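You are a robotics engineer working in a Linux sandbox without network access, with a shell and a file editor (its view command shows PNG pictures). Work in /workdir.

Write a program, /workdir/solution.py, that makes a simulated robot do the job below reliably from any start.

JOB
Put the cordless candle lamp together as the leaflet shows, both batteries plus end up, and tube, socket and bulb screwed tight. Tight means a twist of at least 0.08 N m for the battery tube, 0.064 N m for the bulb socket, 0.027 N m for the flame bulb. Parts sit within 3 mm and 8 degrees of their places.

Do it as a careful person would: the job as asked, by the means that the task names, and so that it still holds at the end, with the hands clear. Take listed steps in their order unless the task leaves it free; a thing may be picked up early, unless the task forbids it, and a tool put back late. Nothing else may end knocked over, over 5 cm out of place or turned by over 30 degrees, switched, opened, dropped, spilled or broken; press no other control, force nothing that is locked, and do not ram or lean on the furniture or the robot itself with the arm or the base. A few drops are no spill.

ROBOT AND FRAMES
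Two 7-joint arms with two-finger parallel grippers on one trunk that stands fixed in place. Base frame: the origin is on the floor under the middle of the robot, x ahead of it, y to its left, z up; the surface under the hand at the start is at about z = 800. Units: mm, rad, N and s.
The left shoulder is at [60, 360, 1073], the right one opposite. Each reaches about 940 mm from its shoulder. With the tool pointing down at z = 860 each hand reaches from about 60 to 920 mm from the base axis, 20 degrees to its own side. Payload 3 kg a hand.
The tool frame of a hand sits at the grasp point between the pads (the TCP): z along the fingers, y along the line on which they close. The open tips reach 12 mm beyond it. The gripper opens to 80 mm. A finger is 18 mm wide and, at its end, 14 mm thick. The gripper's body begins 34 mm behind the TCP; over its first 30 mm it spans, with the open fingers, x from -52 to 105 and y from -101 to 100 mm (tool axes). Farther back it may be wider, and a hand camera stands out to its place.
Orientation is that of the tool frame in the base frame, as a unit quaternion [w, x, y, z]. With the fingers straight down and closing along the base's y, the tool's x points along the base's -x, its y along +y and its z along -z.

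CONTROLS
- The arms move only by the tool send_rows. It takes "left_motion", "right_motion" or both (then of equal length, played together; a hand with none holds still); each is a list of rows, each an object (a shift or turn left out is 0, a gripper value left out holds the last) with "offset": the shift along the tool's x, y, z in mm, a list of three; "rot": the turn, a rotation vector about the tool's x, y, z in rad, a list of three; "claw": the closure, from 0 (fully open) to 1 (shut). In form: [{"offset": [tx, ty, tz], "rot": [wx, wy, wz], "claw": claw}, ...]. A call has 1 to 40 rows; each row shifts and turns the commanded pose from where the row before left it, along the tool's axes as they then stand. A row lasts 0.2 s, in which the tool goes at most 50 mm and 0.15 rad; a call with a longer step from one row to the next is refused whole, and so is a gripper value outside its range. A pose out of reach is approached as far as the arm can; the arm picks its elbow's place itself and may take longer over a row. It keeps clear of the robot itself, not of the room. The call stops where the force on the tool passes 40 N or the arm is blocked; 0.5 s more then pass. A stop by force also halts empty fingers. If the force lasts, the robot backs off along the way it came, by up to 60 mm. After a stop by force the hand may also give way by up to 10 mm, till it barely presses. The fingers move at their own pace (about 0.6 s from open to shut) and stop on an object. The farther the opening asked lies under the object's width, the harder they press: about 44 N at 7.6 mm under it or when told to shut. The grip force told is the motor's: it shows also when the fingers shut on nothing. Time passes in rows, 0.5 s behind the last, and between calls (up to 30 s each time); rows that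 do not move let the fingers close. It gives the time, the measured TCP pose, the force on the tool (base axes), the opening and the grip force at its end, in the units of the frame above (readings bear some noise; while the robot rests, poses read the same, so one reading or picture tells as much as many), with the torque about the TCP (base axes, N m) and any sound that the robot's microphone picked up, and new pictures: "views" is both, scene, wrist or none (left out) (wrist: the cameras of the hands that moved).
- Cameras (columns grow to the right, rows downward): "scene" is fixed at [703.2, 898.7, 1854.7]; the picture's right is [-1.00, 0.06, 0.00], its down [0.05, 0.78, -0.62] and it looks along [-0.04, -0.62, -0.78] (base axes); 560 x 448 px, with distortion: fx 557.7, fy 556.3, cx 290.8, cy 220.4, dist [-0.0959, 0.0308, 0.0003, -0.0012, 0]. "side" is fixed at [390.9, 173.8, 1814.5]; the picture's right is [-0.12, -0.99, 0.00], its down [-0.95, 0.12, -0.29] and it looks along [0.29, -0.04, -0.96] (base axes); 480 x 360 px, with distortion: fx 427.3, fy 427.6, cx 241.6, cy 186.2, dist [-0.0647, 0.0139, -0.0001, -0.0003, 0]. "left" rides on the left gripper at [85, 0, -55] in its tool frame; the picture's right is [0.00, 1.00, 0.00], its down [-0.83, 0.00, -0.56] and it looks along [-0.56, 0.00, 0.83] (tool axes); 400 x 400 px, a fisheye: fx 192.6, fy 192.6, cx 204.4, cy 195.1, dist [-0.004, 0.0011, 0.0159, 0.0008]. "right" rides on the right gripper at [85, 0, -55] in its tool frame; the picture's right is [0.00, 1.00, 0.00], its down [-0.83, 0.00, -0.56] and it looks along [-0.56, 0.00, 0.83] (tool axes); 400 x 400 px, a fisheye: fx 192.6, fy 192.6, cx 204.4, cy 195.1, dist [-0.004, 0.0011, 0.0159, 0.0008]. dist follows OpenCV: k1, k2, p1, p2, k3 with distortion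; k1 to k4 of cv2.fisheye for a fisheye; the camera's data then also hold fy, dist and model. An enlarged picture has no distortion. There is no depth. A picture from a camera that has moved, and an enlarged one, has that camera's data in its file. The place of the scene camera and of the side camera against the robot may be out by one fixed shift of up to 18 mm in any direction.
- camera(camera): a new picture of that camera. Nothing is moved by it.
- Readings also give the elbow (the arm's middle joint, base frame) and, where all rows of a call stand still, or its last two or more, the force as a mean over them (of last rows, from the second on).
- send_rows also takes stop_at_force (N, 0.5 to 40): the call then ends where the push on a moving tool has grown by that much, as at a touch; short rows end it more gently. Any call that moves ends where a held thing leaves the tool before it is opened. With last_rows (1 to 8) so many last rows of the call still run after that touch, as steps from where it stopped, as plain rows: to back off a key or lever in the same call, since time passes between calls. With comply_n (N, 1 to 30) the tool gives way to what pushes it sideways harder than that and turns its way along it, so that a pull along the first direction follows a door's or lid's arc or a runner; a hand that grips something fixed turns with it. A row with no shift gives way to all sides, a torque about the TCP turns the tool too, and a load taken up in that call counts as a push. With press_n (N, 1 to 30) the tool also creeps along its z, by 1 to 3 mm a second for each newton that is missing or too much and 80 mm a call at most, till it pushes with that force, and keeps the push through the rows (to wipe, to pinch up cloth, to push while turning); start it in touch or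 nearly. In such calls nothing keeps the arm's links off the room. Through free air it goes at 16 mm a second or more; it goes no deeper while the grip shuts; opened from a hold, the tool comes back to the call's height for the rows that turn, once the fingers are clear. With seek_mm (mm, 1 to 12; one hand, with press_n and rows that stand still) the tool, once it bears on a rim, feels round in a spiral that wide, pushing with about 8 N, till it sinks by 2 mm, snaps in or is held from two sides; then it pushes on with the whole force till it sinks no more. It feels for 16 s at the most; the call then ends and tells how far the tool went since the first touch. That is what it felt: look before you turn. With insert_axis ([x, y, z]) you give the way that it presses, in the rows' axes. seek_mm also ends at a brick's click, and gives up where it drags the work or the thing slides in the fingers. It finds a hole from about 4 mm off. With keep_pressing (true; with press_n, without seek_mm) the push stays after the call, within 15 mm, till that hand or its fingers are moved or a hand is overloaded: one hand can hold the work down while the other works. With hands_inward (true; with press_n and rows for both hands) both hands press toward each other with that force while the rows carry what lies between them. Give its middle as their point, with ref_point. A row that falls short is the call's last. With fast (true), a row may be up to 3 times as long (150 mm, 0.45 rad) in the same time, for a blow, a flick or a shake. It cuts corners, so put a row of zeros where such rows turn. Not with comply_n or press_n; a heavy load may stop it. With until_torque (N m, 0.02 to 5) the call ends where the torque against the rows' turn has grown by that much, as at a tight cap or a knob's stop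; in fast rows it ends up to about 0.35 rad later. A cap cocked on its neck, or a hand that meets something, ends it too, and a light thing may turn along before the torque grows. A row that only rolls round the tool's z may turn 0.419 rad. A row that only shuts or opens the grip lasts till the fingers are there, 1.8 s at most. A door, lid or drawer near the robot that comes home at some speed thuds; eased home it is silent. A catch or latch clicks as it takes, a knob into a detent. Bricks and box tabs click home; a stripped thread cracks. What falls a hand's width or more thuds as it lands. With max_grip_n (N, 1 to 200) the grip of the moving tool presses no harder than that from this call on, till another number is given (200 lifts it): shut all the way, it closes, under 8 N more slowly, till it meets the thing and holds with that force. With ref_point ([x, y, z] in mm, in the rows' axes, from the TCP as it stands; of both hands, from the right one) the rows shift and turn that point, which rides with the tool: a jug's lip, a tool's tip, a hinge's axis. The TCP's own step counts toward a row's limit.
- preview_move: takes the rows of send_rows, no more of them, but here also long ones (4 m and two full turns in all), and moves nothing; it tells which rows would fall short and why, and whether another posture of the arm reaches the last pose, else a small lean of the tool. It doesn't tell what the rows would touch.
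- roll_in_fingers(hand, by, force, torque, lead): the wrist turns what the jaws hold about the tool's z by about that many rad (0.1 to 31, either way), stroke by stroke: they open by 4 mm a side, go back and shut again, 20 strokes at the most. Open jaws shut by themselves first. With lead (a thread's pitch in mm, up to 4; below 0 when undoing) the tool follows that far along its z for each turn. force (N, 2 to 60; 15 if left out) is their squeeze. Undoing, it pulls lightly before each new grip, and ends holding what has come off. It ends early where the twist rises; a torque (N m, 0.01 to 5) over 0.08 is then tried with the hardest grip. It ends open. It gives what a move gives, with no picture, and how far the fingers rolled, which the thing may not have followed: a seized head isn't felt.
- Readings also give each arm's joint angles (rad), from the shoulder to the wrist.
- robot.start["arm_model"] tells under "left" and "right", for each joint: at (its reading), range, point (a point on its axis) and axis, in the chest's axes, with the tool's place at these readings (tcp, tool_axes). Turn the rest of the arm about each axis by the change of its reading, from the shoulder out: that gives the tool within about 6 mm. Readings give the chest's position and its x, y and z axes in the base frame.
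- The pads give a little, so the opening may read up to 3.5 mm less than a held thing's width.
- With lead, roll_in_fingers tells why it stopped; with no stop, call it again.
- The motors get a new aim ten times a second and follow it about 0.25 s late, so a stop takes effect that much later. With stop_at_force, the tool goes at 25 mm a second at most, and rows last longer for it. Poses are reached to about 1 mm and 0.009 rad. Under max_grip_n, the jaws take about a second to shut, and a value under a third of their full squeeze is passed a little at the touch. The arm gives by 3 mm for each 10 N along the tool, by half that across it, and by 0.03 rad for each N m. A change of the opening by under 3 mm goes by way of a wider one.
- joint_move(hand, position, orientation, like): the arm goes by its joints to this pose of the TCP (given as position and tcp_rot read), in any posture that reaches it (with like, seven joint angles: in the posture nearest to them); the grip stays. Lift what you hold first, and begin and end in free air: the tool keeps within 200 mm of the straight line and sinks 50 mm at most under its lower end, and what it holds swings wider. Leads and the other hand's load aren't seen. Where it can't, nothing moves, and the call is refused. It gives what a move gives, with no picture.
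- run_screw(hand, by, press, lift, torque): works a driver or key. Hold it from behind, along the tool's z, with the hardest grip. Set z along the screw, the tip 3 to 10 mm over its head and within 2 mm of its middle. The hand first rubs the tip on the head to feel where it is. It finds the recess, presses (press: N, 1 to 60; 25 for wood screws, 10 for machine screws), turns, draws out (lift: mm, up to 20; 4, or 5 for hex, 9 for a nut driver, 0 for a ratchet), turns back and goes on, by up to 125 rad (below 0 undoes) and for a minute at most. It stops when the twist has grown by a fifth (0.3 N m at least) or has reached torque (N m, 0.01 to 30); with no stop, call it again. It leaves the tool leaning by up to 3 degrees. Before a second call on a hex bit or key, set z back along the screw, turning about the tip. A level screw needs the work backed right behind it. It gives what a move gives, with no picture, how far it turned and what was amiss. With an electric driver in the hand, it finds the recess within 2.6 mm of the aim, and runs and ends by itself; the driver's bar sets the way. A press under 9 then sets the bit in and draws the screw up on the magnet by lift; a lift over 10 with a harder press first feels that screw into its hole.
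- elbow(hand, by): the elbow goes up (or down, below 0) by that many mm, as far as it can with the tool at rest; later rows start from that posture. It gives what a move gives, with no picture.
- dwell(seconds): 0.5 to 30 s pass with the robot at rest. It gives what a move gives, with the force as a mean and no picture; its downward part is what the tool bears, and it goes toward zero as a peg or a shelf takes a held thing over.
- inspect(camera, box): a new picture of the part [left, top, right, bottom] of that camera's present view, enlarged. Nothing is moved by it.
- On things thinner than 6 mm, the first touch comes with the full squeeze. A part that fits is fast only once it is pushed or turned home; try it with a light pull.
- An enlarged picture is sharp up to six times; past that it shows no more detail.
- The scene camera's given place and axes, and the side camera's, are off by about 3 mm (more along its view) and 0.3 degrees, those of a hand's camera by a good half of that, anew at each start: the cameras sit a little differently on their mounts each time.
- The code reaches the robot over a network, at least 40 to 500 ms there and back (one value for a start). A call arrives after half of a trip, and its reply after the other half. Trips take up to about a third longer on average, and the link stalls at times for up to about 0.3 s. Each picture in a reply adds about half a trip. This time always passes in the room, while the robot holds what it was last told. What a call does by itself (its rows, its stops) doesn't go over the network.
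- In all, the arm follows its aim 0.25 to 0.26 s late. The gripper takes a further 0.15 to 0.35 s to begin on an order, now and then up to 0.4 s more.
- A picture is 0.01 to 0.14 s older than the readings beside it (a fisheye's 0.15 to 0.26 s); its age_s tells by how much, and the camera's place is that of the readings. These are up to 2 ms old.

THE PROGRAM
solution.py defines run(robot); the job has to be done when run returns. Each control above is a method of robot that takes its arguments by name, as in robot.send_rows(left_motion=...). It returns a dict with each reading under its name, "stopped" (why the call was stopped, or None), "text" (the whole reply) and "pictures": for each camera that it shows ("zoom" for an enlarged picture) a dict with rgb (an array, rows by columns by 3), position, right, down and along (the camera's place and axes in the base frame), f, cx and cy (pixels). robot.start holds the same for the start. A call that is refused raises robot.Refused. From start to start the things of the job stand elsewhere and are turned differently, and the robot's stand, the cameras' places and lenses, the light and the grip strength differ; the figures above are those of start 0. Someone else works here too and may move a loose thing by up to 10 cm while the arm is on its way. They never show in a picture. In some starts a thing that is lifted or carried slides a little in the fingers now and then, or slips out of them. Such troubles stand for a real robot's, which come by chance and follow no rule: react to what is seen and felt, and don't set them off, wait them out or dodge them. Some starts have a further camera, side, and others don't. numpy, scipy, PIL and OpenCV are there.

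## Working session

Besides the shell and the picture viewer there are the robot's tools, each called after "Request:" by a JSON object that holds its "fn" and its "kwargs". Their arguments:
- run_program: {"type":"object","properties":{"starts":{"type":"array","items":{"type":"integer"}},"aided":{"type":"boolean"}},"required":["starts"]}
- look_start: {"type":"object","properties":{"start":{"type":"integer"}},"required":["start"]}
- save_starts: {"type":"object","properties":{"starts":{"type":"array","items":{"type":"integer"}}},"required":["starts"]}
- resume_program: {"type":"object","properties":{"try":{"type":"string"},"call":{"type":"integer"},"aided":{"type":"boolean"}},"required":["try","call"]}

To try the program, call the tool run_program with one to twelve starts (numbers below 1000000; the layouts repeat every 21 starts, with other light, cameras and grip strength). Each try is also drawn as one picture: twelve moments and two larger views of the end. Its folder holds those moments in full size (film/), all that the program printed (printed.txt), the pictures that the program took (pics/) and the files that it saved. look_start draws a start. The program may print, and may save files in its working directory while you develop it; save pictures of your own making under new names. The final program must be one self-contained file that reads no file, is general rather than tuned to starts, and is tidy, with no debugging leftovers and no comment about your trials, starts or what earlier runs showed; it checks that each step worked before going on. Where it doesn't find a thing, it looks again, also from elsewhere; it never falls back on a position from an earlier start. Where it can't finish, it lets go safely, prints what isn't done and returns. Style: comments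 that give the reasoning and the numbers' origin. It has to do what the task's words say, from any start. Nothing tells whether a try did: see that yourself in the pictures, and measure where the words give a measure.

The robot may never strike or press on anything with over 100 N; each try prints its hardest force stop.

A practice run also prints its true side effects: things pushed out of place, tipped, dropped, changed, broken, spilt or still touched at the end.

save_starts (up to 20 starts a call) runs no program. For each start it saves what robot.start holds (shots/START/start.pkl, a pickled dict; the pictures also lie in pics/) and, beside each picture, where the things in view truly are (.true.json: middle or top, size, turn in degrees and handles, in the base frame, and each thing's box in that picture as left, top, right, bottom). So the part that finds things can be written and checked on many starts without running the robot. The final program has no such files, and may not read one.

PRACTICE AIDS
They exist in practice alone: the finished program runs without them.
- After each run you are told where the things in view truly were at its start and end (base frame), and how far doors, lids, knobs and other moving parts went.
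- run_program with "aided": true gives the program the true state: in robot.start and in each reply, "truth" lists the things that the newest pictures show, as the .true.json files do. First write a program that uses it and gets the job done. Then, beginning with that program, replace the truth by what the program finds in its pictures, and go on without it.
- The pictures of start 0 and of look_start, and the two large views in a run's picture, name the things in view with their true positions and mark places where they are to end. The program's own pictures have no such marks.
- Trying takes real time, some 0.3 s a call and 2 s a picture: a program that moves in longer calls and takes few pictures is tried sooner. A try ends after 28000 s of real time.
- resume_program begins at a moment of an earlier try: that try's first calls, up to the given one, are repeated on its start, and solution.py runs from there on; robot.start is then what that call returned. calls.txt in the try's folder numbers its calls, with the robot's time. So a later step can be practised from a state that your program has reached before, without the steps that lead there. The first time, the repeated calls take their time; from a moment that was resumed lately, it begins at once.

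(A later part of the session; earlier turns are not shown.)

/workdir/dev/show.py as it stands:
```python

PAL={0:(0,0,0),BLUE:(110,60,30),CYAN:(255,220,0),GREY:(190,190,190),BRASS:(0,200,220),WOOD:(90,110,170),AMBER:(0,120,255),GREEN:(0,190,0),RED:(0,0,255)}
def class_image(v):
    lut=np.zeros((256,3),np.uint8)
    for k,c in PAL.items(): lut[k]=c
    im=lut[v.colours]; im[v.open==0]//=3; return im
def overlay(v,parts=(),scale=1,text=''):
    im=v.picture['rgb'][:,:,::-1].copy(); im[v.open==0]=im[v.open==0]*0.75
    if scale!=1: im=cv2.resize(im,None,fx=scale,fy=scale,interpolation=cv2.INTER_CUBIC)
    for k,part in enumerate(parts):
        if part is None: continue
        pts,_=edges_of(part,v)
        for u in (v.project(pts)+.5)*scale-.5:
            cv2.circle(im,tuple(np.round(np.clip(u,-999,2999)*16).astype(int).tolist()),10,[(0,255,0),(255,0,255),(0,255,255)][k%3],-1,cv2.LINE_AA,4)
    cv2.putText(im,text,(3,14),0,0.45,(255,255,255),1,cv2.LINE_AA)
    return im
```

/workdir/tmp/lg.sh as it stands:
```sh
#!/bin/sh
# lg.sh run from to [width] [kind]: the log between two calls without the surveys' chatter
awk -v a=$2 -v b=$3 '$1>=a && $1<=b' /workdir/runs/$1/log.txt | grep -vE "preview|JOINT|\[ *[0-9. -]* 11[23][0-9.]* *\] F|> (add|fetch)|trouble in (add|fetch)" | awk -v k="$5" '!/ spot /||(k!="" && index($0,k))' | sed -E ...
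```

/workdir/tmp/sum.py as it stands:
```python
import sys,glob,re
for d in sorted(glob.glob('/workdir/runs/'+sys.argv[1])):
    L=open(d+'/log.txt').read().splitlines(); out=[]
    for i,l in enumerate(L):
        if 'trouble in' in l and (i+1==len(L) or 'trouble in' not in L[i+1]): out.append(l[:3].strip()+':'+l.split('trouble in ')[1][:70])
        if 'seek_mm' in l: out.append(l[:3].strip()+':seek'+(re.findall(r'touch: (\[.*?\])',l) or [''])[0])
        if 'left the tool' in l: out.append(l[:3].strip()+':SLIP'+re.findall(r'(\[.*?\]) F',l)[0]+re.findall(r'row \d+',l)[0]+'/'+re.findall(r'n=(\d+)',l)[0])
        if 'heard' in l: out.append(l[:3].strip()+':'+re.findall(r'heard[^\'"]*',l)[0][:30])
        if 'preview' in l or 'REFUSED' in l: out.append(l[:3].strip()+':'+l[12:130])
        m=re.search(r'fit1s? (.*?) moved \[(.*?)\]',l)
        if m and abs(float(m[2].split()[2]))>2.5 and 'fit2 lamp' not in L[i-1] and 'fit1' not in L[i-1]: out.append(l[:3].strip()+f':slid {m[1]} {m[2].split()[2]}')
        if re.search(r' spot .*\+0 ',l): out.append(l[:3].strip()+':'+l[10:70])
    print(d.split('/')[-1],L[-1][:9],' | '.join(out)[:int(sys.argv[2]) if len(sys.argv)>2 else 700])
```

```bash
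cd /workdir && python tmp/sum.py '029_*'; for d in runs/029_*; do cat $d/printed.txt; echo; done | grep .
```

```text
029_start84 164   353 
029_start85 148   349 91:slid battery -2.6 | 95:seek[-0.1, -0.4, -34.1]
029_start86 248   435 71:SLIP[ 757.3  -59.4 1021.1]row 19/30 | 71:heard: thud | 71:add the battery left the fingers | 112:add there is no way to bring the battery to the lamp | 133:add there is no way to bring the battery to the lamp | 153:add there is no way to bring the battery to the lamp | 173:add there is no way to bring the battery to the lamp | 193:add there is no way to bring the battery to the lamp | 214:add there is no way to bring the battery to the lamp | 234:add there is no way to bring the battery to the lamp
029_start87 163   363 94:seek[-1.9, 1.1, 0.5] | 127:SLIP[ 954.8 -197.4 1009.9]row 8/35 | 127:add the battery left the fingers
029_start88 150   312 125:seek[-0.8, -2.0, -79.9] | 136:add the holly ring is not where it was
029_start89 200   400 75:seek[1.4, 1.6, 0.2] | 116:seek
029_start90 164   323 
029_start91 160   346 115:seek[0.6, -0.5, 0.0] | 136:seek[1.7, -0.7, -79.9]
029_start92 168   349 
029_start93 168   341 133:seek[-1.0, -2.5, -80.0]
Step 3, attempt 1: the battery left the fingers.
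Step 4, attempt 1: there is no way to bring the battery to the lamp.
Step 4, attempt 2: there is no way to bring the battery to the lamp.
Step 4, attempt 3: there is no way to bring the battery to the lamp.
Step 4, attempt 4: there is no way to bring the battery to the lamp.
Step 4, attempt 5: there is no way to bring the battery to the lamp.
Step 4, attempt 6: there is no way to bring the battery to the lamp.
Step 4, attempt 7: there is no way to bring the battery to the lamp.
Step 4, attempt 1: the battery left the fingers.
Step 6, attempt 1: the holly ring is not where it was.
```

```bash
cd /workdir && tmp/lg.sh 029_start86 60 135 200 battery | head -60; ls runs/029_start86 | grep state
```

```text
 60 122 #5 v12 fit2 lamp moved [ 1.3 -0.5 0. ] s=0.56 like=0.78/1.00 err [ 0.5 -0.2 0. ] tilt 0/0 local [ -2. -0.6 176.6] -0.2
 60 122 #6 v12 fit1 battery tube moved [ 0. 0. -5.8] s=0.53 like=0.33/1.00 err [ 0.5 -0.2 0.2] tilt 0/0 local [ -1.9 -0.6 146.4] -0.2
 60 122 > pick_up right battery cost 5 [818.6, -225.68, 846.0, 0.0, -0.0, 0.86] -> None
 64 133 . r n=18 {views: wrist} [ 818. -223.7 987.5] F [ 0.7 -0.7 -0.1] w 34.2 sw 0.07 
 65 135 . r n=8 [ 818.6 -225.4 877.1] F [-0.7 -0.9 0.6] w 34.2 sw 0.05 
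 66 135 #7 v14 fit2 battery moved [ 1.1 -1.3 0. ] s=0.56 like=0.93/1.00 err [-0.3 -0. 0. ] tilt 0/0 local [ 0.6 -1.7 76.6] -0.0
 67 137 . r n=4 [ 818.6 -226.7 866. ] F [0. 0. 0.1] w 34.2 sw 0.06 
 68 138 . r n=6 {stop_at_force: 4.0} [ 819.9 -226. 845.5] F [-1. -0.2 1.4] w 34.2 sw 0.08 
 69 140 . r n=1 {max_grip_n: 30.0} [ 819.8 -226.2 845.5] F [ 0.2 0. -0.5] w 13.1 sw 0.08 
 69 140 > insert right battery
 71 144 . r n=30 [ 757.3 -59.4 1021.1] F [ 0. 1.8 -0.1] w 0.0 sw -0.09 [heard: thud, stopped in row 19 (right hand): the held thing left the tool; the commanded pose is now the measured one]
 71 144 ! trouble in insert the battery left the fingers
 71 144 > survey
 90 168 spot battery in v15+7 0.89 [ 661.6 -233.7 800. ] [0.0, 0.0, 1.0] err [-0.4 0.3 0. ] tilt 0/0
 90 168 spot battery in v15+7 0.43 [956. 72.5 800. ] [0.0, 0.0, 1.0] err [ 15. -10.5 18. ] tilt 0/90
 90 168 spot battery in v15+7 0.83 [959.6 65.7 807.1] [-0.73, 0.68, 0.0] err [ 0.4 -0.2 0.1] tilt 90/90
 90 168 > pick_up right battery cost 6 [661.63, -233.74, 846.0, 0.0, -0.0, 0.55] -> None
 94 183 . r n=16 {views: wrist} [ 662. -234.6 987.7] F [0.1 0.3 0.3] w 34.2 sw -0.06 
 95 186 . r n=8 [ 661.9 -232.8 876.6] F [ 0.7 0.5 -0.2] w 34.2 sw -0.09 
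 96 186 #8 v24 fit2 battery moved [ 0.6 -0.9 0. ] s=0.59 like=0.91/1.00 err [ 0.3 -0.6 0. ] tilt 0/0 local [ 0.5 -1.1 76.1] -0.1
 97 187 . r n=4 [ 661.9 -234.3 866. ] F [-0.6 0.1 0.6] w 34.2 sw -0.10 
 98 189 . r n=6 {stop_at_force: 4.0} [ 661.9 -235. 846.1] F [0.4 1.3 1.2] w 34.2 sw -0.11 
 99 191 . r n=1 {max_grip_n: 30.0} [ 661.5 -234.8 846.4] F [-0.1 0.7 0. ] w 13.1 sw -0.11 
 99 191 > insert right battery
101 198 . r n=31 [ 712.1 59.9 1012.4] F [0. 0. 0.1] w 13.1 sw -0.43 
102 198 #9 v25 fit1 battery moved [-0. -0. 0.2] s=0.67 like=0.89/0.83 err [ 1.4 -0.3 0.9] tilt 0/0 local [-0. 0. 46.2] 0.0
102 198 #10 v25 fit1s battery moved [-0.4 0.2 0.2] s=0.68 like=0.89/0.83 err [ 1.3 -0.2 0.9] tilt 1/0 local [-0.5 0. 46.2] -0.6
102 198 #11 v25 fit2 lamp moved [-0.9 -1.2 0. ] s=0.68 like=0.89/0.75 err [ 0.1 -0.6 0. ] tilt 0/0 local [ 16.9 1.8 212.1] -0.1
103 200 . r n=5 [ 726.9 50.2 1003.8] F [ 0.5 -0.5 -0.8] w 13.1 sw -0.48 
104 201 . r n=3 [726.5 49.9 999.1] F [-0.5 0.3 0.1] w 13.1 sw -0.43 
105 203 . r n=9 {stop_at_force: 4.0} [727.1 50.4 986.8] F [ 0.3 0.1 -0.2] w 13.1 sw -0.47 
106 205 . r n=7 {stop_at_force: 4.0} [727.2 50.4 964.6] F [ 0.5 -0.9 0. ] w 13.1 sw -0.43 
107 206 . r n=1 {max_grip_n: 200} [727.2 50.4 964.7] F [-0.1 0. 0.3] w 34.2 sw -0.43 
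108 208 . r n=5 [727. 50.1 995.7] F [ 0. -0.2 -0.6] w 34.2 sw -0.44 
108 208 > confirm battery right
110 211 . r n=14 [647.9 20.7 977.7] F [0.3 0.4 0.5] w 34.2 sw -0.47 
111 211 #12 v26 fit2 lamp moved [0. 0.5 0. ] s=0.48 like=0.84/1.00 err [ 0.2 -0. 0. ] tilt 0/0 local [ 85. -1.8 177.4] 0.1
112 211 #13 v27 cap [727.2 51. 849. ] 0.59 other level 0.33
112 211 > survey
133 246 spot battery in v28+7 0.42 [956.7 72.5 800. ] [0.0, 0.0, 1.0] err [ 15.7 -10.5 18. ] tilt 0/90
133 246 spot battery in v28+7 0.83 [960.9 67.2 807.1] [-0.79, 0.62, 0.0] err [ 0.2 -0.4 0.1] tilt 90/90
133 246 > survey
state_112.pkl
state_133.pkl
state_153.pkl
state_173.pkl
state_193.pkl
state_20.pkl
state_214.pkl
state_234.pkl
state_60.pkl
state_90.pkl
```

```bash
cd /workdir && tmp/lg.sh 029_start88 108 150 230 | head -70
```

```text
109 232 . r n=12 [621.1 80. 977.2] F [-0.1 0.1 -0.3] w 34.1 sw -0.35 
110 232 #19 v22 fit2 lamp moved [ 0.2 -0.9 0. ] s=0.47 like=0.87/1.00 err [ 0.2 -0.4 0. ] tilt 0/0 local [ 86.2 -0.7 177.3] 0.0
111 232 #20 v23 cap [610.2 -5.4 899. ] 0.66 other level 0.33
111 232 > pick_up right candle sleeve cost 0 [645.28, -124.87, 887.0, 0.0, -0.0, 1.24] -> None
113 237 . r n=14 {views: wrist} [ 644.6 -124.9 985.2] F [0.7 0.5 0. ] w 44.8 sw -0.21 
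114 239 . r n=7 [ 645.8 -124.9 923.6] F [ 0.3 0.1 -0.5] w 44.8 sw -0.23 
115 239 #21 v25 fit2 candle sleeve moved [ 0.2 -0.9 0. ] s=0.61 like=0.92/1.00 err [0.5 0.2 0. ] tilt 0/0 local [ 1.2 -0.3 123.6] 0.1
116 241 . r n=4 [ 646. -124.9 912.8] F [-0.8 -0.1 0.2] w 44.8 sw -0.24 
117 243 . r n=7 {stop_at_force: 4.0} [ 645. -126.6 886.8] F [-0.4 -0.2 0.7] w 44.8 sw -0.25 
118 245 . r n=1 {max_grip_n: 30.0} [ 645. -126.6 886.9] F [ 0.1 -1.4 -0.1] w 24.0 sw -0.25 
118 245 > insert right candle sleeve
120 250 . r n=21 [ 614.3 20. 1051.5] F [-0.1 0.5 1.2] w 24.0 sw -0.28 
121 250 #22 v26 fit1 candle sleeve moved [0. 0. 1.] s=0.64 like=0.97/0.90 err [ 0.5 -1. 1.1] tilt 0/0 local [ 0. 0. 85.9] -0.0
121 250 #23 v26 fit1s candle sleeve moved [0.1 0.4 1. ] s=0.64 like=0.98/0.90 err [ 0.6 -0.9 1.1] tilt 0/0 local [-0.4 0. 85.9] -0.3
121 250 #24 v26 fit2 lamp moved [0. 1. 0.] s=0.57 like=0.84/0.92 err [0.2 0.6 0. ] tilt 0/0 local [ 24.5 0.7 252. ] -0.1
122 252 . r n=5 [ 609.8 -4.8 1043.3] F [-0.1 -0.6 -0.1] w 24.0 sw -0.26 
123 254 . r n=3 [ 611.1 -4.3 1038.8] F [-0.3 0.7 -0.5] w 24.0 sw -0.26 
124 255 . r n=9 {stop_at_force: 4.0} [ 611.2 -4.3 1036.8] F [0.1 0.6 0.3] w 24.0 sw -0.25 ["stopped in row 5 (right hand): the force on the tool changed by as much as was asked; the commanded pose now lies on the rows line, as far
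125 266 . r n=2 {press_n: 6, seek_mm: 3} [610.5 -6.1 956.8] F [ 0. -0.6 -0.7] w 24.1 sw -0.30 [the right tool went since the first touch: [-0.8, -2.0, -79.9]]
126 267 . r n=1 {max_grip_n: 200} [610.5 -6.1 956.8] F [-0.5 0.9 -0.3] w 44.9 sw -0.30 
127 269 . r n=6 [611.8 -5.2 994.6] F [ 1.1 0.5 -0.1] w 44.9 sw -0.28 
127 269 > confirm candle sleeve right
128 271 . r n=5 [610.6 -5.9 977.7] F [ 0.2 -0.6 0.4] w 44.9 sw -0.29 
129 272 . r n=2 [609.6 -5.4 976.7] F [-0.7 0.5 0.2] w 44.9 sw -0.28 
130 272 #25 v27 fit2 lamp moved [0.1 1. 0. ] s=0.57 like=0.74/1.00 err [0. 0.3 0. ] tilt 0/0 local [ -0.3 0.2 176.9] 0.2
130 272 #26 v27 fit1 candle sleeve moved [ 0. 0. -5.2] s=0.57 like=0.94/1.00 err [0. 0.3 0.8] tilt 0/0 local [ -0.5 0.1 132.2] 0.2
130 272 > pick_up left holly ring cost 8 [723.96, -41.86, 813.5, -0.0, -0.0, -1.23] -> None
134 284 . l n=21 {views: wrist} [724. -41.8 987.1] F [-0.9 -0.6 -0.2] w 72.1 sw 0.25 
135 286 . l n=9 [723.7 -40.4 840.2] F [0.1 0.7 0.1] w 72.1 sw 0.23 
136 286 #27 v29 fit2 holly ring moved [ 0. -0.2 0. ] s=0.01 like=0.01/1.00 err [48. 69.9 -0.7] tilt 0/0 local [-2. -0.2 40.2] -0.3
136 286 ! trouble in pick_up the holly ring is not where it was
136 286 > survey
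```

```bash
cd /workdir && cat tmp/lib.py; cat tmp/t_case.py; cat tmp/d4.py; python tmp/d4.py 029_start86 2 30 31 32 33
```

```text
import glob,pickle,time,sys,os
exec(''.join(open(f).read() for f in sorted(glob.glob('/workdir/src/[0-9]*.py'))+['/workdir/dev/show.py']))
np.set_printoptions(precision=1,suppress=True,linewidth=200)
sys.path.insert(0,'/workdir/tmp'); from tile import tile
def rundir(p): return sorted(glob.glob('/workdir/runs/'+p))[-1]
def unflat(t): return t and Part(built(t[0]) if isinstance(t[0], int) else {s.kind.name: s.kind for s in STEPS}[t[0]], t[1], t[2])
def load_view(d,n):
    D=pickle.load(open(f'{d}/v{n:03d}.pkl','rb')); v=View.__new__(View); v.__dict__.update(D['view'])
    v.rgb=v.picture['rgb'].astype(np.float32); v.slopes={}; v.colours=v.classify(v.balance); v.truth=D['truth']; return v
def load_fit(d,n):
    F=pickle.load(open(f'{d}/f{n:03d}.pkl','rb')); v=load_view(d,F['view'])
    v.open=np.unpackbits(F['open']).reshape(v.open.shape)
    return v,unflat(F['part']),unflat(F['found']),[[unflat(p) if isinstance(p,tuple) else p for p in x] if isinstance(x,list) else x for x in F['args']]
TRUE_NAME = {'foot': 'weighted lamp foot', 'lamp': 'weighted lamp foot'}
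def true_of(v,part):
    T=[t for t in v.truth or [] if t['name']==TRUE_NAME.get(part.kind.name,part.kind.name)]
    mid=part.at(20.0) if part.kind.name=='lamp' else part.middle
    return min(T,key=lambda t:np.linalg.norm(mid-t['centre']),default=None),mid
def crop(v,im,pts,scale,size=400,margin=8):
    u=(v.project(pts)+.5)*scale; c=(u.min(0)+u.max(0))/2; h=np.ptp(u,axis=0).max()/2+margin*scale
    M=np.array([[size/2/h,0,-(c[0]-h)*size/2/h],[0,size/2/h,-(c[1]-h)*size/2/h]])
    return cv2.warpAffine(im,M,(size,size),flags=cv2.INTER_CUBIC)
class FR: start=pickle.load(open('/workdir/shots/3/start.pkl','rb'))
def load_state(d,call):
    S=pickle.load(open(f'{d}/state_{call}.pkl','rb')); job=Job(FR); job.done=S['done']
    room=Room.__new__(Room); room.__dict__.update(S['room'])
    for arm,a in zip(job.arms,S['arms']):
        a=dict(a); arm.reach.shoulder=a.pop('shoulder'); a['held']=unflat(a['held']); arm.__dict__.update(a); arm.can_follow=lambda p:True
    job.scene=Scene(job.arms,room,unflat(S['lamp']),[unflat(p) for p in S['loose']]); return job
exec(open('/workdir/tmp/t_why.py').read())
from multiprocessing import Pool
def one(c):
    s2,new,st=case(*c); out=f'{c[0]%21} {st.kind.name} {c[2:]} '
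    for _ in range(4):
        t0=time.time(); g=s2.fetching(st,2); out+=tell(g)+f'<{time.time()-t0:.0f}s>'+(f'o{g.opening:.0f}' if g.arm else '')
        if g.target is None: break
        out+=f'[{g.part.kind.name.split()[-1][:4]}{"^" if g.target.upright else "_"}]'; s2=s2.having(g.part,g.target)
    return out
for o in Pool(2).imap(one,CASES): print(o,flush=True)
exec(open('/workdir/tmp/lib.py').read())
d=rundir(sys.argv[1]); ims=[]
for n in sys.argv[3:]:
    v=load_view(d,int(n)); im=v.picture['rgb'][:,:,::-1].copy(); ims.append(cv2.resize(im,(400,400)))
tile(ims,'/workdir/tmp/a.png',int(sys.argv[2]))
```

View /workdir/tmp/a.png

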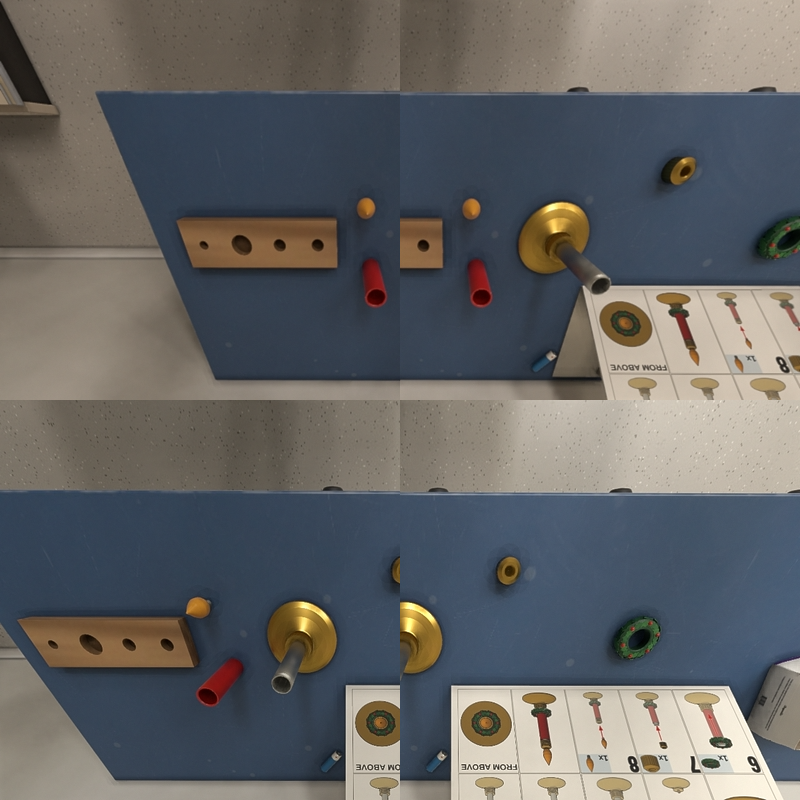

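Request:
{"fn": "run_program", "kwargs": {"starts": [94,95,96,97,98,99,100,101,102,103], "aided": true}}

```text
start 94: the program ran to its end; ended at 468 s after 227 calls; force stops 0; side effects: none; picture: runs/030_start94/film.png
truly, at the start (base frame, mm): weighted lamp foot middle [713.0, 31.0, 820.0], turned -15.0 degrees; battery middle [631.0, 101.0, 825.0], turned -78.0 degrees; battery middle [857.0, -289.0, 825.0], turned 78.0 degrees; candle sleeve middle [767.0, -93.0, 848.0], turned -59.0 degrees; holly ring middle [650.0, 294.0, 808.0], turned -20.0 degrees; battery tube middle [611.0, -65.0, 860.0], turned 76.0 degrees; bulb socket middle [601.0, 211.0, 811.0], turned 114.0 degrees; flame bulb middle [758.0, -199.0, 829.0], turned -30.0 degrees; drilled parts block middle [680.0, -200.0, 810.0], turned -90.0 degrees; leaflet middle [830.0, 329.0, 933.0], turned -92.0 degrees
truly, at the end (base frame, mm): weighted lamp foot middle [721.0, 28.0, 820.0], turned -24.0 degrees; battery middle [721.0, 28.0, 873.0], turned -95.0 degrees; battery middle [721.0, 28.0, 923.0], turned 162.0 degrees; candle sleeve middle [721.0, 27.0, 892.0], turned -10.0 degrees; holly ring middle [721.0, 27.0, 852.0], turned -63.0 degrees; battery tube middle [721.0, 28.0, 890.0], turned 79.0 degrees; bulb socket middle [721.0, 28.0, 954.0], turned 89.0 degrees; flame bulb middle [721.0, 28.0, 984.0], turned 70.0 degrees
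truly, parts that move: top wrapping sideboard drawer slides from 0 (shut) to 308 (open) mm: 0 at the start, 0 to 0 on the way, 0 at the end
The lamp is together.
robot time 468 s, calls 227, real 539 s

start 95: the program ran to its end; ended at 459 s after 225 calls; force stops 0; side effects: none; picture: runs/030_start95/film.png
truly, at the start (base frame, mm): weighted lamp foot middle [696.0, -88.0, 820.0], turned -36.0 degrees; battery middle [824.0, -157.0, 825.0], turned 7.0 degrees; battery middle [583.0, -304.0, 825.0], turned 156.0 degrees; candle sleeve middle [775.0, -271.0, 848.0], turned -120.0 degrees; holly ring middle [599.0, 59.0, 808.0], turned -165.0 degrees; battery tube middle [867.0, -41.0, 860.0], turned 4.0 degrees; bulb socket middle [566.0, -17.0, 811.0], turned 25.0 degrees; flame bulb middle [583.0, -384.0, 829.0], turned -10.0 degrees; leaflet middle [833.0, 229.0, 933.0], turned -91.0 degrees; drilled parts block middle [680.0, -300.0, 810.0], turned -90.0 degrees
truly, at the end (base frame, mm): weighted lamp foot middle [698.0, -87.0, 820.0], turned -39.0 degrees; battery middle [697.0, -87.0, 923.0], turned 37.0 degrees; battery middle [698.0, -88.0, 873.0], turned 165.0 degrees; candle sleeve middle [698.0, -88.0, 892.0], turned -113.0 degrees; holly ring middle [698.0, -87.0, 852.0], turned 164.0 degrees; battery tube middle [698.0, -87.0, 890.0], turned 43.0 degrees; bulb socket middle [698.0, -87.0, 954.0], turned 4.0 degrees; flame bulb middle [698.0, -87.0, 984.0], turned 7.0 degrees; drilled parts block middle [680.0, -300.0, 810.0], turned -90.0 degrees; tissue box middle [729.0, 602.0, 836.0], turned -72.0 degrees
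truly, parts that move: top wrapping sideboard drawer slides from 0 (shut) to 308 (open) mm: 0 at the start, 0 to 0 on the way, 0 at the end; right wrapping sideboard door turns from 0 (shut) to 108 (open) degrees: 0 at the start, 0 to 0 on the way, 0 at the end
The lamp is together.
robot time 459 s, calls 225, real 597 s

start 96: the program ran to its end; ended at 504 s after 241 calls; force stops 0; side effects: none; picture: runs/030_start96/film.png
truly, at the start (base frame, mm): weighted lamp foot middle [835.0, -158.0, 820.0], turned 31.0 degrees; battery middle [871.0, -306.0, 825.0], turned 73.0 degrees; battery middle [668.0, -87.0, 825.0], turned -111.0 degrees; candle sleeve middle [659.0, -173.0, 848.0], turned 111.0 degrees; holly ring middle [624.0, 235.0, 808.0], turned -113.0 degrees; battery tube middle [791.0, -319.0, 860.0], turned 143.0 degrees; bulb socket middle [625.0, -80.0, 811.0], turned -124.0 degrees; flame bulb middle [828.0, -386.0, 829.0], turned -48.0 degrees; leaflet middle [827.0, 142.0, 933.0], turned -90.0 degrees; drilled parts block middle [680.0, -350.0, 810.0], turned -90.0 degrees
truly, at the end (base frame, mm): weighted lamp foot middle [622.0, 73.0, 820.0], turned 51.0 degrees; battery middle [622.0, 73.0, 923.0], turned 155.0 degrees; battery middle [622.0, 73.0, 873.0], turned -64.0 degrees; candle sleeve middle [623.0, 73.0, 892.0], turned 137.0 degrees; holly ring middle [623.0, 74.0, 852.0], turned -118.0 degrees; battery tube middle [622.0, 73.0, 890.0], turned -167.0 degrees; bulb socket middle [622.0, 73.0, 954.0], turned -102.0 degrees; flame bulb middle [622.0, 73.0, 984.0], turned 10.0 degrees; drilled parts block middle [680.0, -350.0, 810.0], turned -90.0 degrees; tissue box middle [729.0, 551.0,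 836.0], turned -72.0 degrees
truly, parts that move: top wrapping sideboard drawer slides from 0 (shut) to 308 (open) mm: 0 at the start, 0 to 0 on the way, 0 at the end; middle wrapping sideboard drawer slides from 0 (shut) to 308 (open) mm: 0 at the start, 0 to 0 on the way, 0 at the end; right wrapping sideboard door turns from 0 (shut) to 108 (open) degrees: 0 at the start, 0 to 0 on the way, 0 at the end
The lamp is together.
robot time 504 s, calls 241, real 618 s

start 97: the program ran to its end; ended at 550 s after 277 calls; force stops 0; side effects: none; picture: runs/030_start97/film.png
truly, at the start (base frame, mm): weighted lamp foot middle [645.0, 251.0, 820.0], turned 180.0 degrees; battery middle [584.0, -101.0, 825.0], turned 178.0 degrees; battery middle [611.0, -183.0, 825.0], turned 96.0 degrees; candle sleeve middle [828.0, -231.0, 848.0], turned 73.0 degrees; holly ring middle [596.0, -12.0, 808.0], turned 45.0 degrees; battery tube middle [847.0, -111.0, 860.0], turned -126.0 degrees; bulb socket middle [726.0, 55.0, 811.0], turned -13.0 degrees; flame bulb middle [765.0, 2.0, 829.0], turned 157.0 degrees; drilled parts block middle [680.0, -200.0, 810.0], turned -90.0 degrees; leaflet middle [821.0, 299.0, 933.0], turned -90.0 degrees
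truly, at the end (base frame, mm): weighted lamp foot middle [636.0, 137.0, 820.0], turned 169.0 degrees; candle sleeve middle [635.0, 137.0, 892.0], turned 177.0 degrees; holly ring middle [635.0, 136.0, 852.0], turned 69.0 degrees; battery tube middle [636.0, 137.0, 890.0], turned -63.0 degrees; bulb socket middle [636.0, 137.0, 954.0], turned -31.0 degrees; flame bulb middle [636.0, 137.0, 984.0], turned 178.0 degrees
truly, parts that move: top wrapping sideboard drawer slides from 0 (shut) to 308 (open) mm: 0 at the start, 0 to 0 on the way, 0 at the end; middle wrapping sideboard drawer slides from 0 (shut) to 308 (open) mm: 0 at the start, 0 to 0 on the way, 0 at the end; right wrapping sideboard door turns from 0 (shut) to 108 (open) degrees: 0 at the start, 0 to 0 on the way, 0 at the end
Step 6, attempt 1: the holly ring is not where it was.
The lamp is together.
robot time 550 s, calls 277, real 740 s

start 98: the program ran to its end; ended at 504 s after 243 calls; force stops 0; side effects: none; picture: runs/030_start98/film.png
truly, at the start (base frame, mm): weighted lamp foot middle [632.0, -52.0, 820.0], turned 160.0 degrees; battery middle [728.0, -1.0, 825.0], turned 158.0 degrees; battery middle [564.0, -235.0, 825.0], turned -168.0 degrees; candle sleeve middle [862.0, -145.0, 848.0], turned -100.0 degrees; holly ring middle [610.0, 115.0, 808.0], turned -120.0 degrees; battery tube middle [593.0, -293.0, 860.0], turned -145.0 degrees; bulb socket middle [644.0, 277.0, 811.0], turned 166.0 degrees; flame bulb middle [735.0, -115.0, 829.0], turned 40.0 degrees; leaflet middle [785.0, 237.0, 933.0], turned -91.0 degrees; drilled parts block middle [680.0, -300.0, 810.0], turned -90.0 degrees
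truly, at the end (base frame, mm): weighted lamp foot middle [624.0, -11.0, 820.0], turned 136.0 degrees; battery middle [624.0, -11.0, 923.0], turned -53.0 degrees; battery middle [624.0, -11.0, 873.0], turned -173.0 degrees; candle sleeve middle [624.0, -11.0, 892.0], turned -68.0 degrees; holly ring middle [624.0, -11.0, 852.0], turned -102.0 degrees; battery tube middle [624.0, -11.0, 890.0], turned -137.0 degrees; bulb socket middle [624.0, -11.0, 954.0], turned 57.0 degrees; flame bulb middle [624.0, -11.0, 984.0], turned 35.0 degrees; drilled parts block middle [680.0, -300.0, 810.0], turned -90.0 degrees; tissue box middle [729.0, 601.0, 836.0], turned -72.0 degrees
truly, parts that move: top wrapping sideboard drawer slides from 0 (shut) to 308 (open) mm: 0 at the start, 0 to 0 on the way, 0 at the end; right wrapping sideboard door turns from 0 (shut) to 108 (open) degrees: 0 at the start, 0 to 0 on the way, 0 at the end; middle wrapping sideboard drawer slides from 0 (shut) to 308 (open) mm: 0 at the start, 0 to 0 on the way, 0 at the end
The lamp is together.
robot time 504 s, calls 243, real 712 s

start 99: the program ran to its end; ended at 522 s after 222 calls; force stops 0; side effects: none; picture: runs/030_start99/film.png
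truly, at the start (base frame, mm): weighted lamp foot middle [625.0, -90.0, 820.0], turned -174.0 degrees; battery middle [801.0, -314.0, 825.0], turned 17.0 degrees; battery middle [716.0, -61.0, 825.0], turned -36.0 degrees; candle sleeve middle [752.0, -337.0, 848.0], turned -174.0 degrees; holly ring middle [594.0, 164.0, 808.0], turned -160.0 degrees; battery tube middle [743.0, -198.0, 860.0], turned 55.0 degrees; bulb socket middle [668.0, 27.0, 811.0], turned -65.0 degrees; flame bulb middle [816.0, -457.0, 829.0], turned -58.0 degrees; leaflet middle [829.0, 180.0, 933.0], turned -90.0 degrees
truly, at the end (base frame, mm): weighted lamp foot middle [628.0, -94.0, 820.0], turned 174.0 degrees; battery middle [628.0, -94.0, 923.0], turned 18.0 degrees; battery middle [628.0, -94.0, 873.0], turned -12.0 degrees; candle sleeve middle [628.0, -94.0, 892.0], turned -166.0 degrees; holly ring middle [628.0, -95.0, 852.0], turned 156.0 degrees; battery tube middle [628.0, -94.0, 890.0], turned 55.0 degrees; bulb socket middle [628.0, -94.0, 954.0], turned -38.0 degrees; flame bulb middle [628.0, -94.0, 984.0], turned -61.0 degrees; drilled parts block middle [680.0, -350.0, 810.0], turned -90.0 degrees; tissue box middle [729.0, 551.0, 836.0], turned -72.0 degrees
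truly, parts that move: top wrapping sideboard drawer slides from 0 (shut) to 308 (open) mm: 0 at the start, 0 to 0 on the way, 0 at the end; middle wrapping sideboard drawer slides from 0 (shut) to 308 (open) mm: 0 at the start, 0 to 0 on the way, 0 at the end
The lamp is together.
robot time 521 s, calls 222, real 573 s

start 100: the program ran to its end; ended at 525 s after 247 calls; force stops 0; side effects: none; picture: runs/030_start100/film.png
truly, at the start (base frame, mm): weighted lamp foot middle [608.0, 233.0, 820.0], turned 85.0 degrees; battery middle [632.0, -37.0, 825.0], turned -114.0 degrees; battery middle [830.0, -215.0, 825.0], turned 172.0 degrees; candle sleeve middle [809.0, -154.0, 848.0], turned -84.0 degrees; holly ring middle [614.0, 374.0, 808.0], turned 92.0 degrees; battery tube middle [602.0, -186.0, 860.0], turned -50.0 degrees; bulb socket middle [625.0, 28.0, 811.0], turned -50.0 degrees; flame bulb middle [567.0, -98.0, 829.0], turned 85.0 degrees; leaflet middle [785.0, 258.0, 933.0], turned -91.0 degrees; drilled parts block middle [680.0, -200.0, 810.0], turned -90.0 degrees; top wrapping sideboard drawer middle [674.0, 350.0, 630.0], slid to 0.0 (shut 0.0, open 308.0)
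truly, at the end (base frame, mm): weighted lamp foot middle [621.0, 134.0, 820.0], turned 94.0 degrees; battery middle [620.0, 134.0, 873.0], turned -105.0 degrees; battery middle [620.0, 134.0, 923.0], turned -72.0 degrees; candle sleeve middle [620.0, 134.0, 892.0], turned -62.0 degrees; holly ring middle [620.0, 133.0, 852.0], turned 44.0 degrees; battery tube middle [621.0, 134.0, 890.0], turned -31.0 degrees; bulb socket middle [621.0, 134.0, 954.0], turned -18.0 degrees; flame bulb middle [621.0, 134.0, 984.0], turned 96.0 degrees
truly, parts that move: top wrapping sideboard drawer slides from 0 (shut) to 308 (open) mm: 0 at the start, 0 to 0 on the way, 0 at the end; right wrapping sideboard door turns from 0 (shut) to 108 (open) degrees: 0 at the start, 0 to 0 on the way, 0 at the end; middle wrapping sideboard drawer slides from 0 (shut) to 308 (open) mm: 0 at the start, 0 to 0 on the way, 0 at the end
The lamp is together.
robot time 525 s, calls 247, real 636 s

start 101: the program ran to its end; ended at 501 s after 250 calls; force stops 0; side effects: none; picture: runs/030_start101/film.png
truly, at the start (base frame, mm): weighted lamp foot middle [747.0, -35.0, 820.0], turned -28.0 degrees; battery middle [895.0, -56.0, 825.0], turned -39.0 degrees; battery middle [777.0, -218.0, 825.0], turned -74.0 degrees; candle sleeve middle [590.0, -208.0, 848.0], turned 5.0 degrees; holly ring middle [621.0, -69.0, 808.0], turned 23.0 degrees; battery tube middle [609.0, 105.0, 860.0], turned 60.0 degrees; bulb socket middle [686.0, 236.0, 811.0], turned 153.0 degrees; flame bulb middle [795.0, -258.0, 829.0], turned 160.0 degrees; drilled parts block middle [680.0, -250.0, 810.0], turned -90.0 degrees; leaflet middle [834.0, 265.0, 933.0], turned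 -90.0 degrees; top wrapping sideboard drawer middle [674.0, 300.0, 630.0], slid to 0.0 (shut 0.0, open 308.0)
truly, at the end (base frame, mm): weighted lamp foot middle [622.0, 23.0, 820.0], turned -28.0 degrees; battery middle [622.0, 23.0, 923.0], turned -11.0 degrees; battery middle [622.0, 23.0, 873.0], turned -79.0 degrees; candle sleeve middle [622.0, 24.0, 892.0], turned 26.0 degrees; holly ring middle [622.0, 24.0, 852.0], turned 24.0 degrees; battery tube middle [622.0, 23.0, 890.0], turned 64.0 degrees; bulb socket middle [622.0, 23.0, 954.0], turned 87.0 degrees; flame bulb middle [622.0, 23.0, 984.0], turned -173.0 degrees; tissue box middle [729.0, 651.0, 836.0], turned -72.0 degrees
truly, parts that move: top wrapping sideboard drawer slides from 0 (shut) to 308 (open) mm: 0 at the start, 0 to 0 on the way, 0 at the end; right wrapping sideboard door turns from 0 (shut) to 108 (open) degrees: 0 at the start, 0 to 0 on the way, 0 at the end
The lamp is together.
robot time 501 s, calls 250, real 680 s

start 102: the program ran to its end; ended at 538 s after 261 calls; force stops 0; side effects: none; picture: runs/030_start102/film.png
truly, at the start (base frame, mm): weighted lamp foot middle [617.0, -105.0, 820.0], turned 34.0 degrees; battery middle [809.0, -402.0, 825.0], turned -114.0 degrees; battery middle [575.0, -310.0, 825.0], turned 150.0 degrees; candle sleeve middle [675.0, 4.0, 848.0], turned -47.0 degrees; holly ring middle [869.0, -97.0, 808.0], turned 103.0 degrees; battery tube middle [773.0, -95.0, 860.0], turned 73.0 degrees; bulb socket middle [668.0, 75.0, 811.0], turned -28.0 degrees; flame bulb middle [739.0, -41.0, 829.0], turned 89.0 degrees; drilled parts block middle [680.0, -300.0, 810.0], turned -90.0 degrees; leaflet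 middle [831.0, 215.0, 933.0], turned -92.0 degrees
truly, at the end (base frame, mm): weighted lamp foot middle [790.0, -237.0, 820.0], turned 8.0 degrees; battery middle [790.0, -238.0, 873.0], turned -125.0 degrees; battery middle [791.0, -237.0, 923.0], turned 134.0 degrees; candle sleeve middle [791.0, -237.0, 892.0], turned -79.0 degrees; holly ring middle [791.0, -237.0, 852.0], turned 93.0 degrees; battery tube middle [790.0, -237.0, 890.0], turned 45.0 degrees; bulb socket middle [790.0, -237.0, 954.0], turned -17.0 degrees; flame bulb middle [790.0, -237.0, 984.0], turned 105.0 degrees; drilled parts block middle [680.0, -300.0, 810.0], turned -90.0 degrees; tissue box middle [729.0, 601.0, 836.0], turned -72.0 degrees
truly, parts that move: top wrapping sideboard drawer slides from 0 (shut) to 308 (open) mm: 0 at the start, 0 to 0 on the way, 0 at the end; right wrapping sideboard door turns from 0 (shut) to 108 (open) degrees: 0 at the start, 0 to 0 on the way, 0 at the end
Step 2, attempt 1: the foot is not where it was.
The lamp is together.
robot time 538 s, calls 261, real 699 s

start 103: the program ran to its end; ended at 507 s after 245 calls; force stops 0; side effects: none; picture: runs/030_start103/film.png
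truly, at the start (base frame, mm): weighted lamp foot middle [835.0, -227.0, 820.0], turned -74.0 degrees; battery middle [794.0, -75.0, 825.0], turned 39.0 degrees; battery middle [777.0, -9.0, 825.0], turned 3.0 degrees; candle sleeve middle [789.0, -131.0, 848.0], turned -124.0 degrees; holly ring middle [708.0, -19.0, 808.0], turned -80.0 degrees; battery tube middle [616.0, -171.0, 860.0], turned -101.0 degrees; bulb socket middle [606.0, 91.0, 811.0], turned 88.0 degrees; flame bulb middle [829.0, -346.0, 829.0], turned -124.0 degrees; leaflet middle [774.0, 249.0, 933.0], turned -93.0 degrees; drilled parts block middle [680.0, -250.0, 810.0], turned -90.0 degrees
truly, at the end (base frame, mm): weighted lamp foot middle [771.0, -242.0, 820.0], turned -79.0 degrees; battery middle [771.0, -242.0, 873.0], turned 33.0 degrees; battery middle [771.0, -242.0, 923.0], turned -45.0 degrees; candle sleeve middle [771.0, -242.0, 892.0], turned -126.0 degrees; holly ring middle [770.0, -243.0, 852.0], turned -130.0 degrees; battery tube middle [771.0, -242.0, 890.0], turned -116.0 degrees; bulb socket middle [771.0, -242.0, 954.0], turned 115.0 degrees; flame bulb middle [771.0, -242.0, 984.0], turned -72.0 degrees; tissue box middle [729.0, 651.0, 836.0], turned -72.0 degrees
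truly, parts that move: top wrapping sideboard drawer slides from 0 (shut) to 308 (open) mm: 0 at the start, 0 to 0 on the way, 0 at the end; right wrapping sideboard door turns from 0 (shut) to 108 (open) degrees: 0 at the start, 0 to 0 on the way, 0 at the end
Step 2, attempt 1: the foot is not where it was.
The lamp is together.
robot time 507 s, calls 245, real 664 s
```

```bash
cd /workdir; python tmp/sum.py '030_*'
```

```text
030_start100 247   525 
030_start101 250   501 
030_start102 261   538 26:place_foot the foot is not where it was
030_start103 245   507 26:place_foot the foot is not where it was
030_start94 227   468 34:seek[1.6, -1.3, -0.4] | 157:seek[-0.1, 0.0, -3.2]
030_start95 225   459 
030_start96 241   504 32:slid foot -3.6 | 173:seek[-0.5, 0.2, -4.0]
030_start97 277   550 151:add the holly ring is not where it was
030_start98 243   504 133:seek
030_start99 222   521 96:seek[-0.6, -1.8, 0.2] | 132:slid holly ring -2.8 | 194:seek[-1.5, -0.4, -0.1]
```

View /workdir/runs/030_start96/film.png

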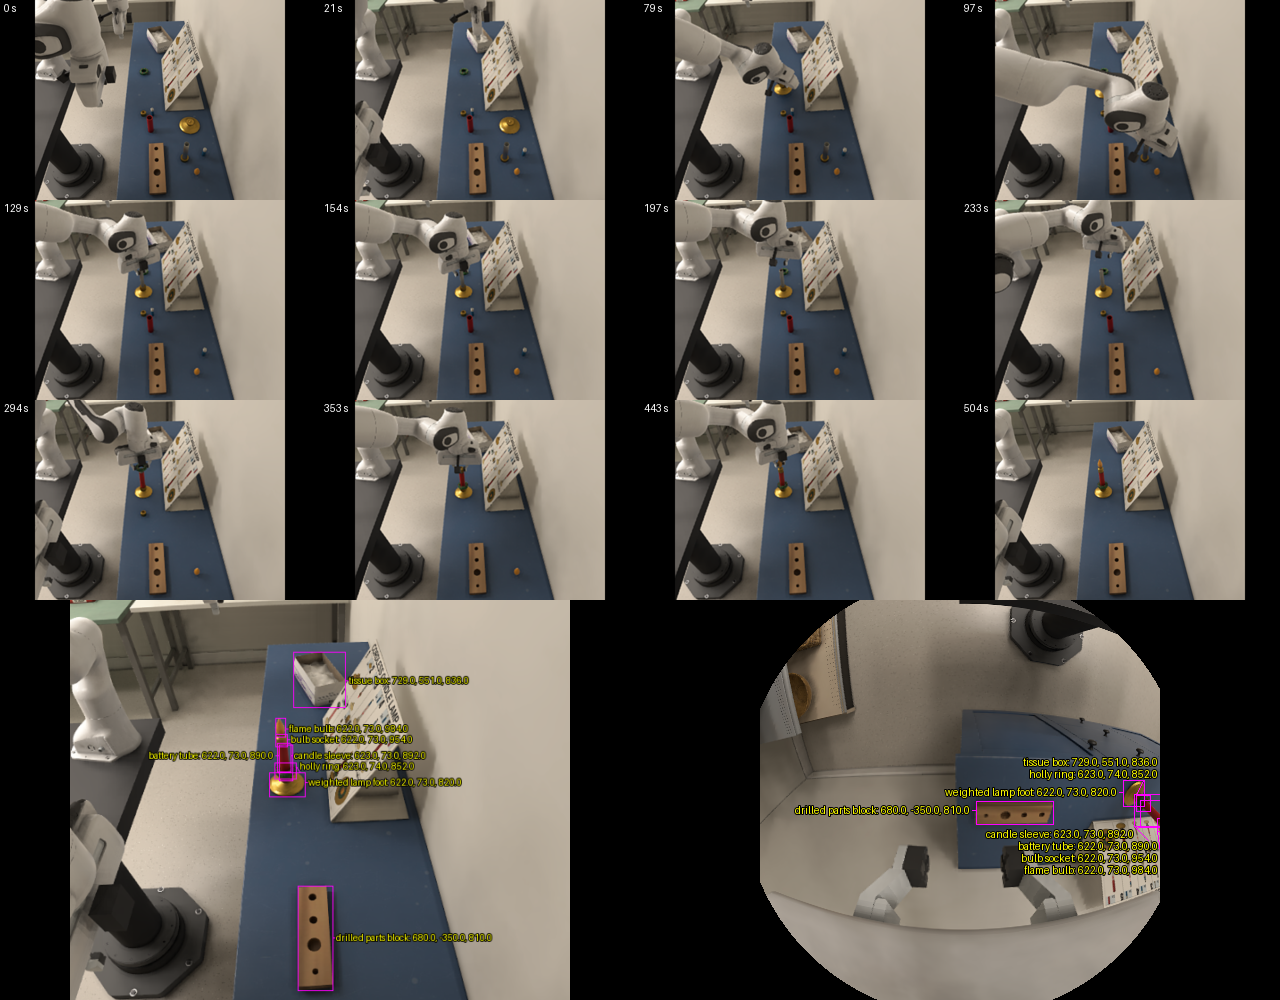

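```bash
cd /workdir && tmp/lg.sh 030_start102 20 27 200 foot | tail -9;  tmp/lg.sh 030_start103 20 27 200 foot | tail -9; tmp/lg.sh 030_start98 129 140 330; tmp/lg.sh 029_start89 112 121 330;  tmp/lg.sh 030_start97 147 152 200 ring
```

```text
 20 26 spot foot in v1+7 0.81 [ 617.1 -103.9 800. ] [0.0, 0.0, 1.0] err [0.1 1.1 0. ] tilt 0/0
 20 26 > place_foot
 20 26 > pick_up right foot cost 30 [617.13, -103.89, 831.5, 0.0, -0.0, 1.29] -> (foot, array([ 787., -238., 800.]), array([0., 0., 1.]))
 24 64 . r n=18 {views: wrist} [ 618.5 -105.3 987. ] F [-0.2 0.1 0.7] w 54.1 sw -0.02 
 25 67 . r n=9 [ 618. -103.4 865.8] F [ 0.5 -0.3 -0.3] w 54.1 sw -0.05 
 26 67 #1 v10 fit2 foot moved [ 4.7 -5.4 0. ] s=0.04 like=-0.08/1.00 err [-60.1 20.7 0. ] tilt 0/0 local [ 4.4 -5.1 65.7] 0.2
 26 67 ! trouble in pick_up the foot is not where it was
 26 67 ! trouble in place_foot the foot is not where it was
 26 67 > survey
 20 25 spot foot in v1+7 0.86 [ 836.3 -227.2 800. ] [0.0, 0.0, 1.0] err [ 1.3 -0.2 0. ] tilt 0/0
 20 25 > place_foot
 20 25 > pick_up right foot cost 33 [836.29, -227.23, 831.5, -0.0, -0.0, -0.36] -> (foot, array([ 787., -248., 800.]), array([0., 0., 1.]))
 24 65 . r n=19 {views: wrist} [ 834.9 -227.5 987.5] F [ 0.8 1. -0.5] w 54.1 sw 0.03 
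 25 67 . r n=9 [ 836.5 -227.3 867.6] F [-0.3 0.4 -0.5] w 54.1 sw -0.02 
 26 67 #1 v10 fit2 foot moved [0.4 0.1 0. ] s=0.02 like=-0.01/1.00 err [67.7 17.9 0. ] tilt 0/0 local [-0.1 0.1 67.6] -0.1
 26 67 ! trouble in pick_up the foot is not where it was
 26 67 ! trouble in place_foot the foot is not where it was
 26 67 > survey
129 266 #24 v29 fit1 candle sleeve moved [0. 0. 0.7] s=0.71 like=0.93/0.90 err [-0.6 -0.9 0.2] tilt 0/0 local [13.1 -0. 84.7] 9.8
129 266 #25 v29 fit1s candle sleeve moved [0.1 0.3 0.8] s=0.71 like=0.92/0.90 err [-0.6 -0.8 0.3] tilt 0/0 local [12.8 0. 84.7] 9.6
129 266 #26 v29 fit2 lamp moved [-1.4 0. 0. ] s=0.45 like=0.77/0.91 err [-1.6 -1.4 0. ] tilt 0/0 local [ 64.3 1.5 243.6] 9.6
130 268 . r n=5 [ 619.3 -12.8 1043.6] F [ 0.3 0.5 -0.2] w 24.4 sw -0.11 
131 269 . r n=3 [ 619.7 -13.4 1038.5] F [ 0.6 0.1 -0.5] w 24.4 sw -0.13 
132 271 . r n=9 {stop_at_force: 4.0} [ 619.8 -13.2 1036.1] F [ 0.1 0.1 -0.2] w 24.4 sw -0.11 ["stopped in row 3 (right hand): the force on the tool changed by as much as was asked; the commanded pose now lies on the rows line, as far along as the tool got"]
133 283 . r n=2 {press_n: 6, seek_mm: 3} [620. -12.8 956.1] F [1.2 0.5 0.1] w 24.4 sw -0.13 
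134 284 . r n=1 {max_grip_n: 200} [620. -12.9 956.1] F [-0.1 -0.6 0.1] w 44.8 sw -0.13 
135 286 . r n=6 [619. -12.8 993.7] F [0.7 0.4 0.3] w 44.8 sw -0.12 
135 286 > confirm candle sleeve right
137 288 . r n=7 [620.5 -11.8 976.9] F [-0.3 -0.6 -0.1] w 44.8 sw -0.14 
138 288 #27 v30 fit2 lamp moved [0.9 0.6 0. ] s=0.54 like=0.75/1.00 err [-0.6 -0.9 0. ] tilt 0/0 local [ -0.7 -1.1 176.3] 0.1
138 288 #28 v30 fit1 candle sleeve moved [ 0. 0. -4.4] s=0.54 like=0.91/1.00 err [-0.6 -0.9 1.6] tilt 0/0 local [ -0.9 -0.9 130.7] 0.1
138 288 > pick_up right holly ring cost 1 [610.32, 113.61, 813.5, 0.0, -0.0, 0.53] -> None
140 293 . r n=14 {views: wrist} [609.8 113.3 987.5] F [ 0.5 -0.5 0.4] w 71.5 sw -0.12 
112 223 #20 v25 fit1 candle sleeve moved [0. 0. 1.7] s=0.68 like=0.98/0.90 err [-0.1 -0.9 0.9] tilt 0/0 local [ 0. 0. 84.9] 0.0
112 223 #21 v25 fit1s candle sleeve moved [0.2 0.7 1.7] s=0.69 like=0.96/0.90 err [-0.1 -0.5 0.9] tilt 0/0 local [-0.8 -0. 84.9] -0.5
112 223 #22 v25 fit2 lamp moved [0.3 0.2 0. ] s=0.54 like=0.79/0.91 err [0.3 0.4 0. ] tilt 0/0 local [ 24.4 -0.5 250.9] -0.1
113 225 . r n=5 [ 697.9 -76.5 1043.3] F [ 0. -0.2 -1.1] w 24.3 sw -0.15 
114 227 . r n=3 [ 697.4 -76.3 1037.6] F [ 0. -0.7 0.6] w 24.3 sw -0.17 
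115 228 . r n=9 {stop_at_force: 4.0} [ 697.3 -78.3 1035.2] F [-0.1 -0.3 0.4] w 24.3 sw -0.15 ["stopped in row 5 (right hand): the force on the tool changed by as much as was asked; the commanded pose now lies on the rows line, as far along as the tool got"]
116 241 . r n=2 {press_n: 6, seek_mm: 3} [697.2 -78.1 954.6] F [ 0.6 -0.1 0.2] w 24.2 sw -0.17 
117 242 . r n=1 {max_grip_n: 200} [697.5 -78. 954.7] F [-0.3 -0.6 -1.1] w 44.9 sw -0.17 
118 244 . r n=6 [696.6 -77.2 992.3] F [0.9 0.2 1.1] w 44.9 sw -0.17 
118 244 > confirm candle sleeve right
119 245 . r n=4 [696.8 -78.2 978.2] F [ 0.6 -0.1 0.6] w 44.9 sw -0.17 
120 246 . r n=2 [697.7 -77.8 977.5] F [ 1.1 -0.3 0.2] w 44.9 sw -0.16 
121 246 #23 v26 fit2 lamp moved [-0.7 0.4 0. ] s=0.53 like=0.68/1.00 err [0.6 0.8 0. ] tilt 0/0 local [ -1.6 1.9 177.7] -0.4
121 246 #24 v26 fit1 candle sleeve moved [ 0. 0. -4.6] s=0.56 like=0.91/1.00 err [0.6 0.8 1.4] tilt 0/0 local [ -1.3 1.8 132.3] -0.4
121 246 > pick_up right holly ring cost 0 [581.41, -132.36, 813.5, 0.0, -0.0, 1.1] -> None
149 301 . l n=20 {views: wrist} [596.6 -10.3 987.9] F [-0.5 -0.1 0.3] w 72.1 sw 0.13 
150 304 . l n=9 [595.8 -11.4 842.2] F [-0.7 -0.2 0.2] w 72.1 sw 0.16 
151 304 #31 v33 fit2 holly ring moved [0. 0. 0.] s=0.01 like=0.01/1.00 err [-79.8 40.2 -0.7] tilt 0/0 local [ 0.7 0.5 41.9] 0.3
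151 304 ! trouble in pick_up the holly ring is not where it was
151 304 > survey
```

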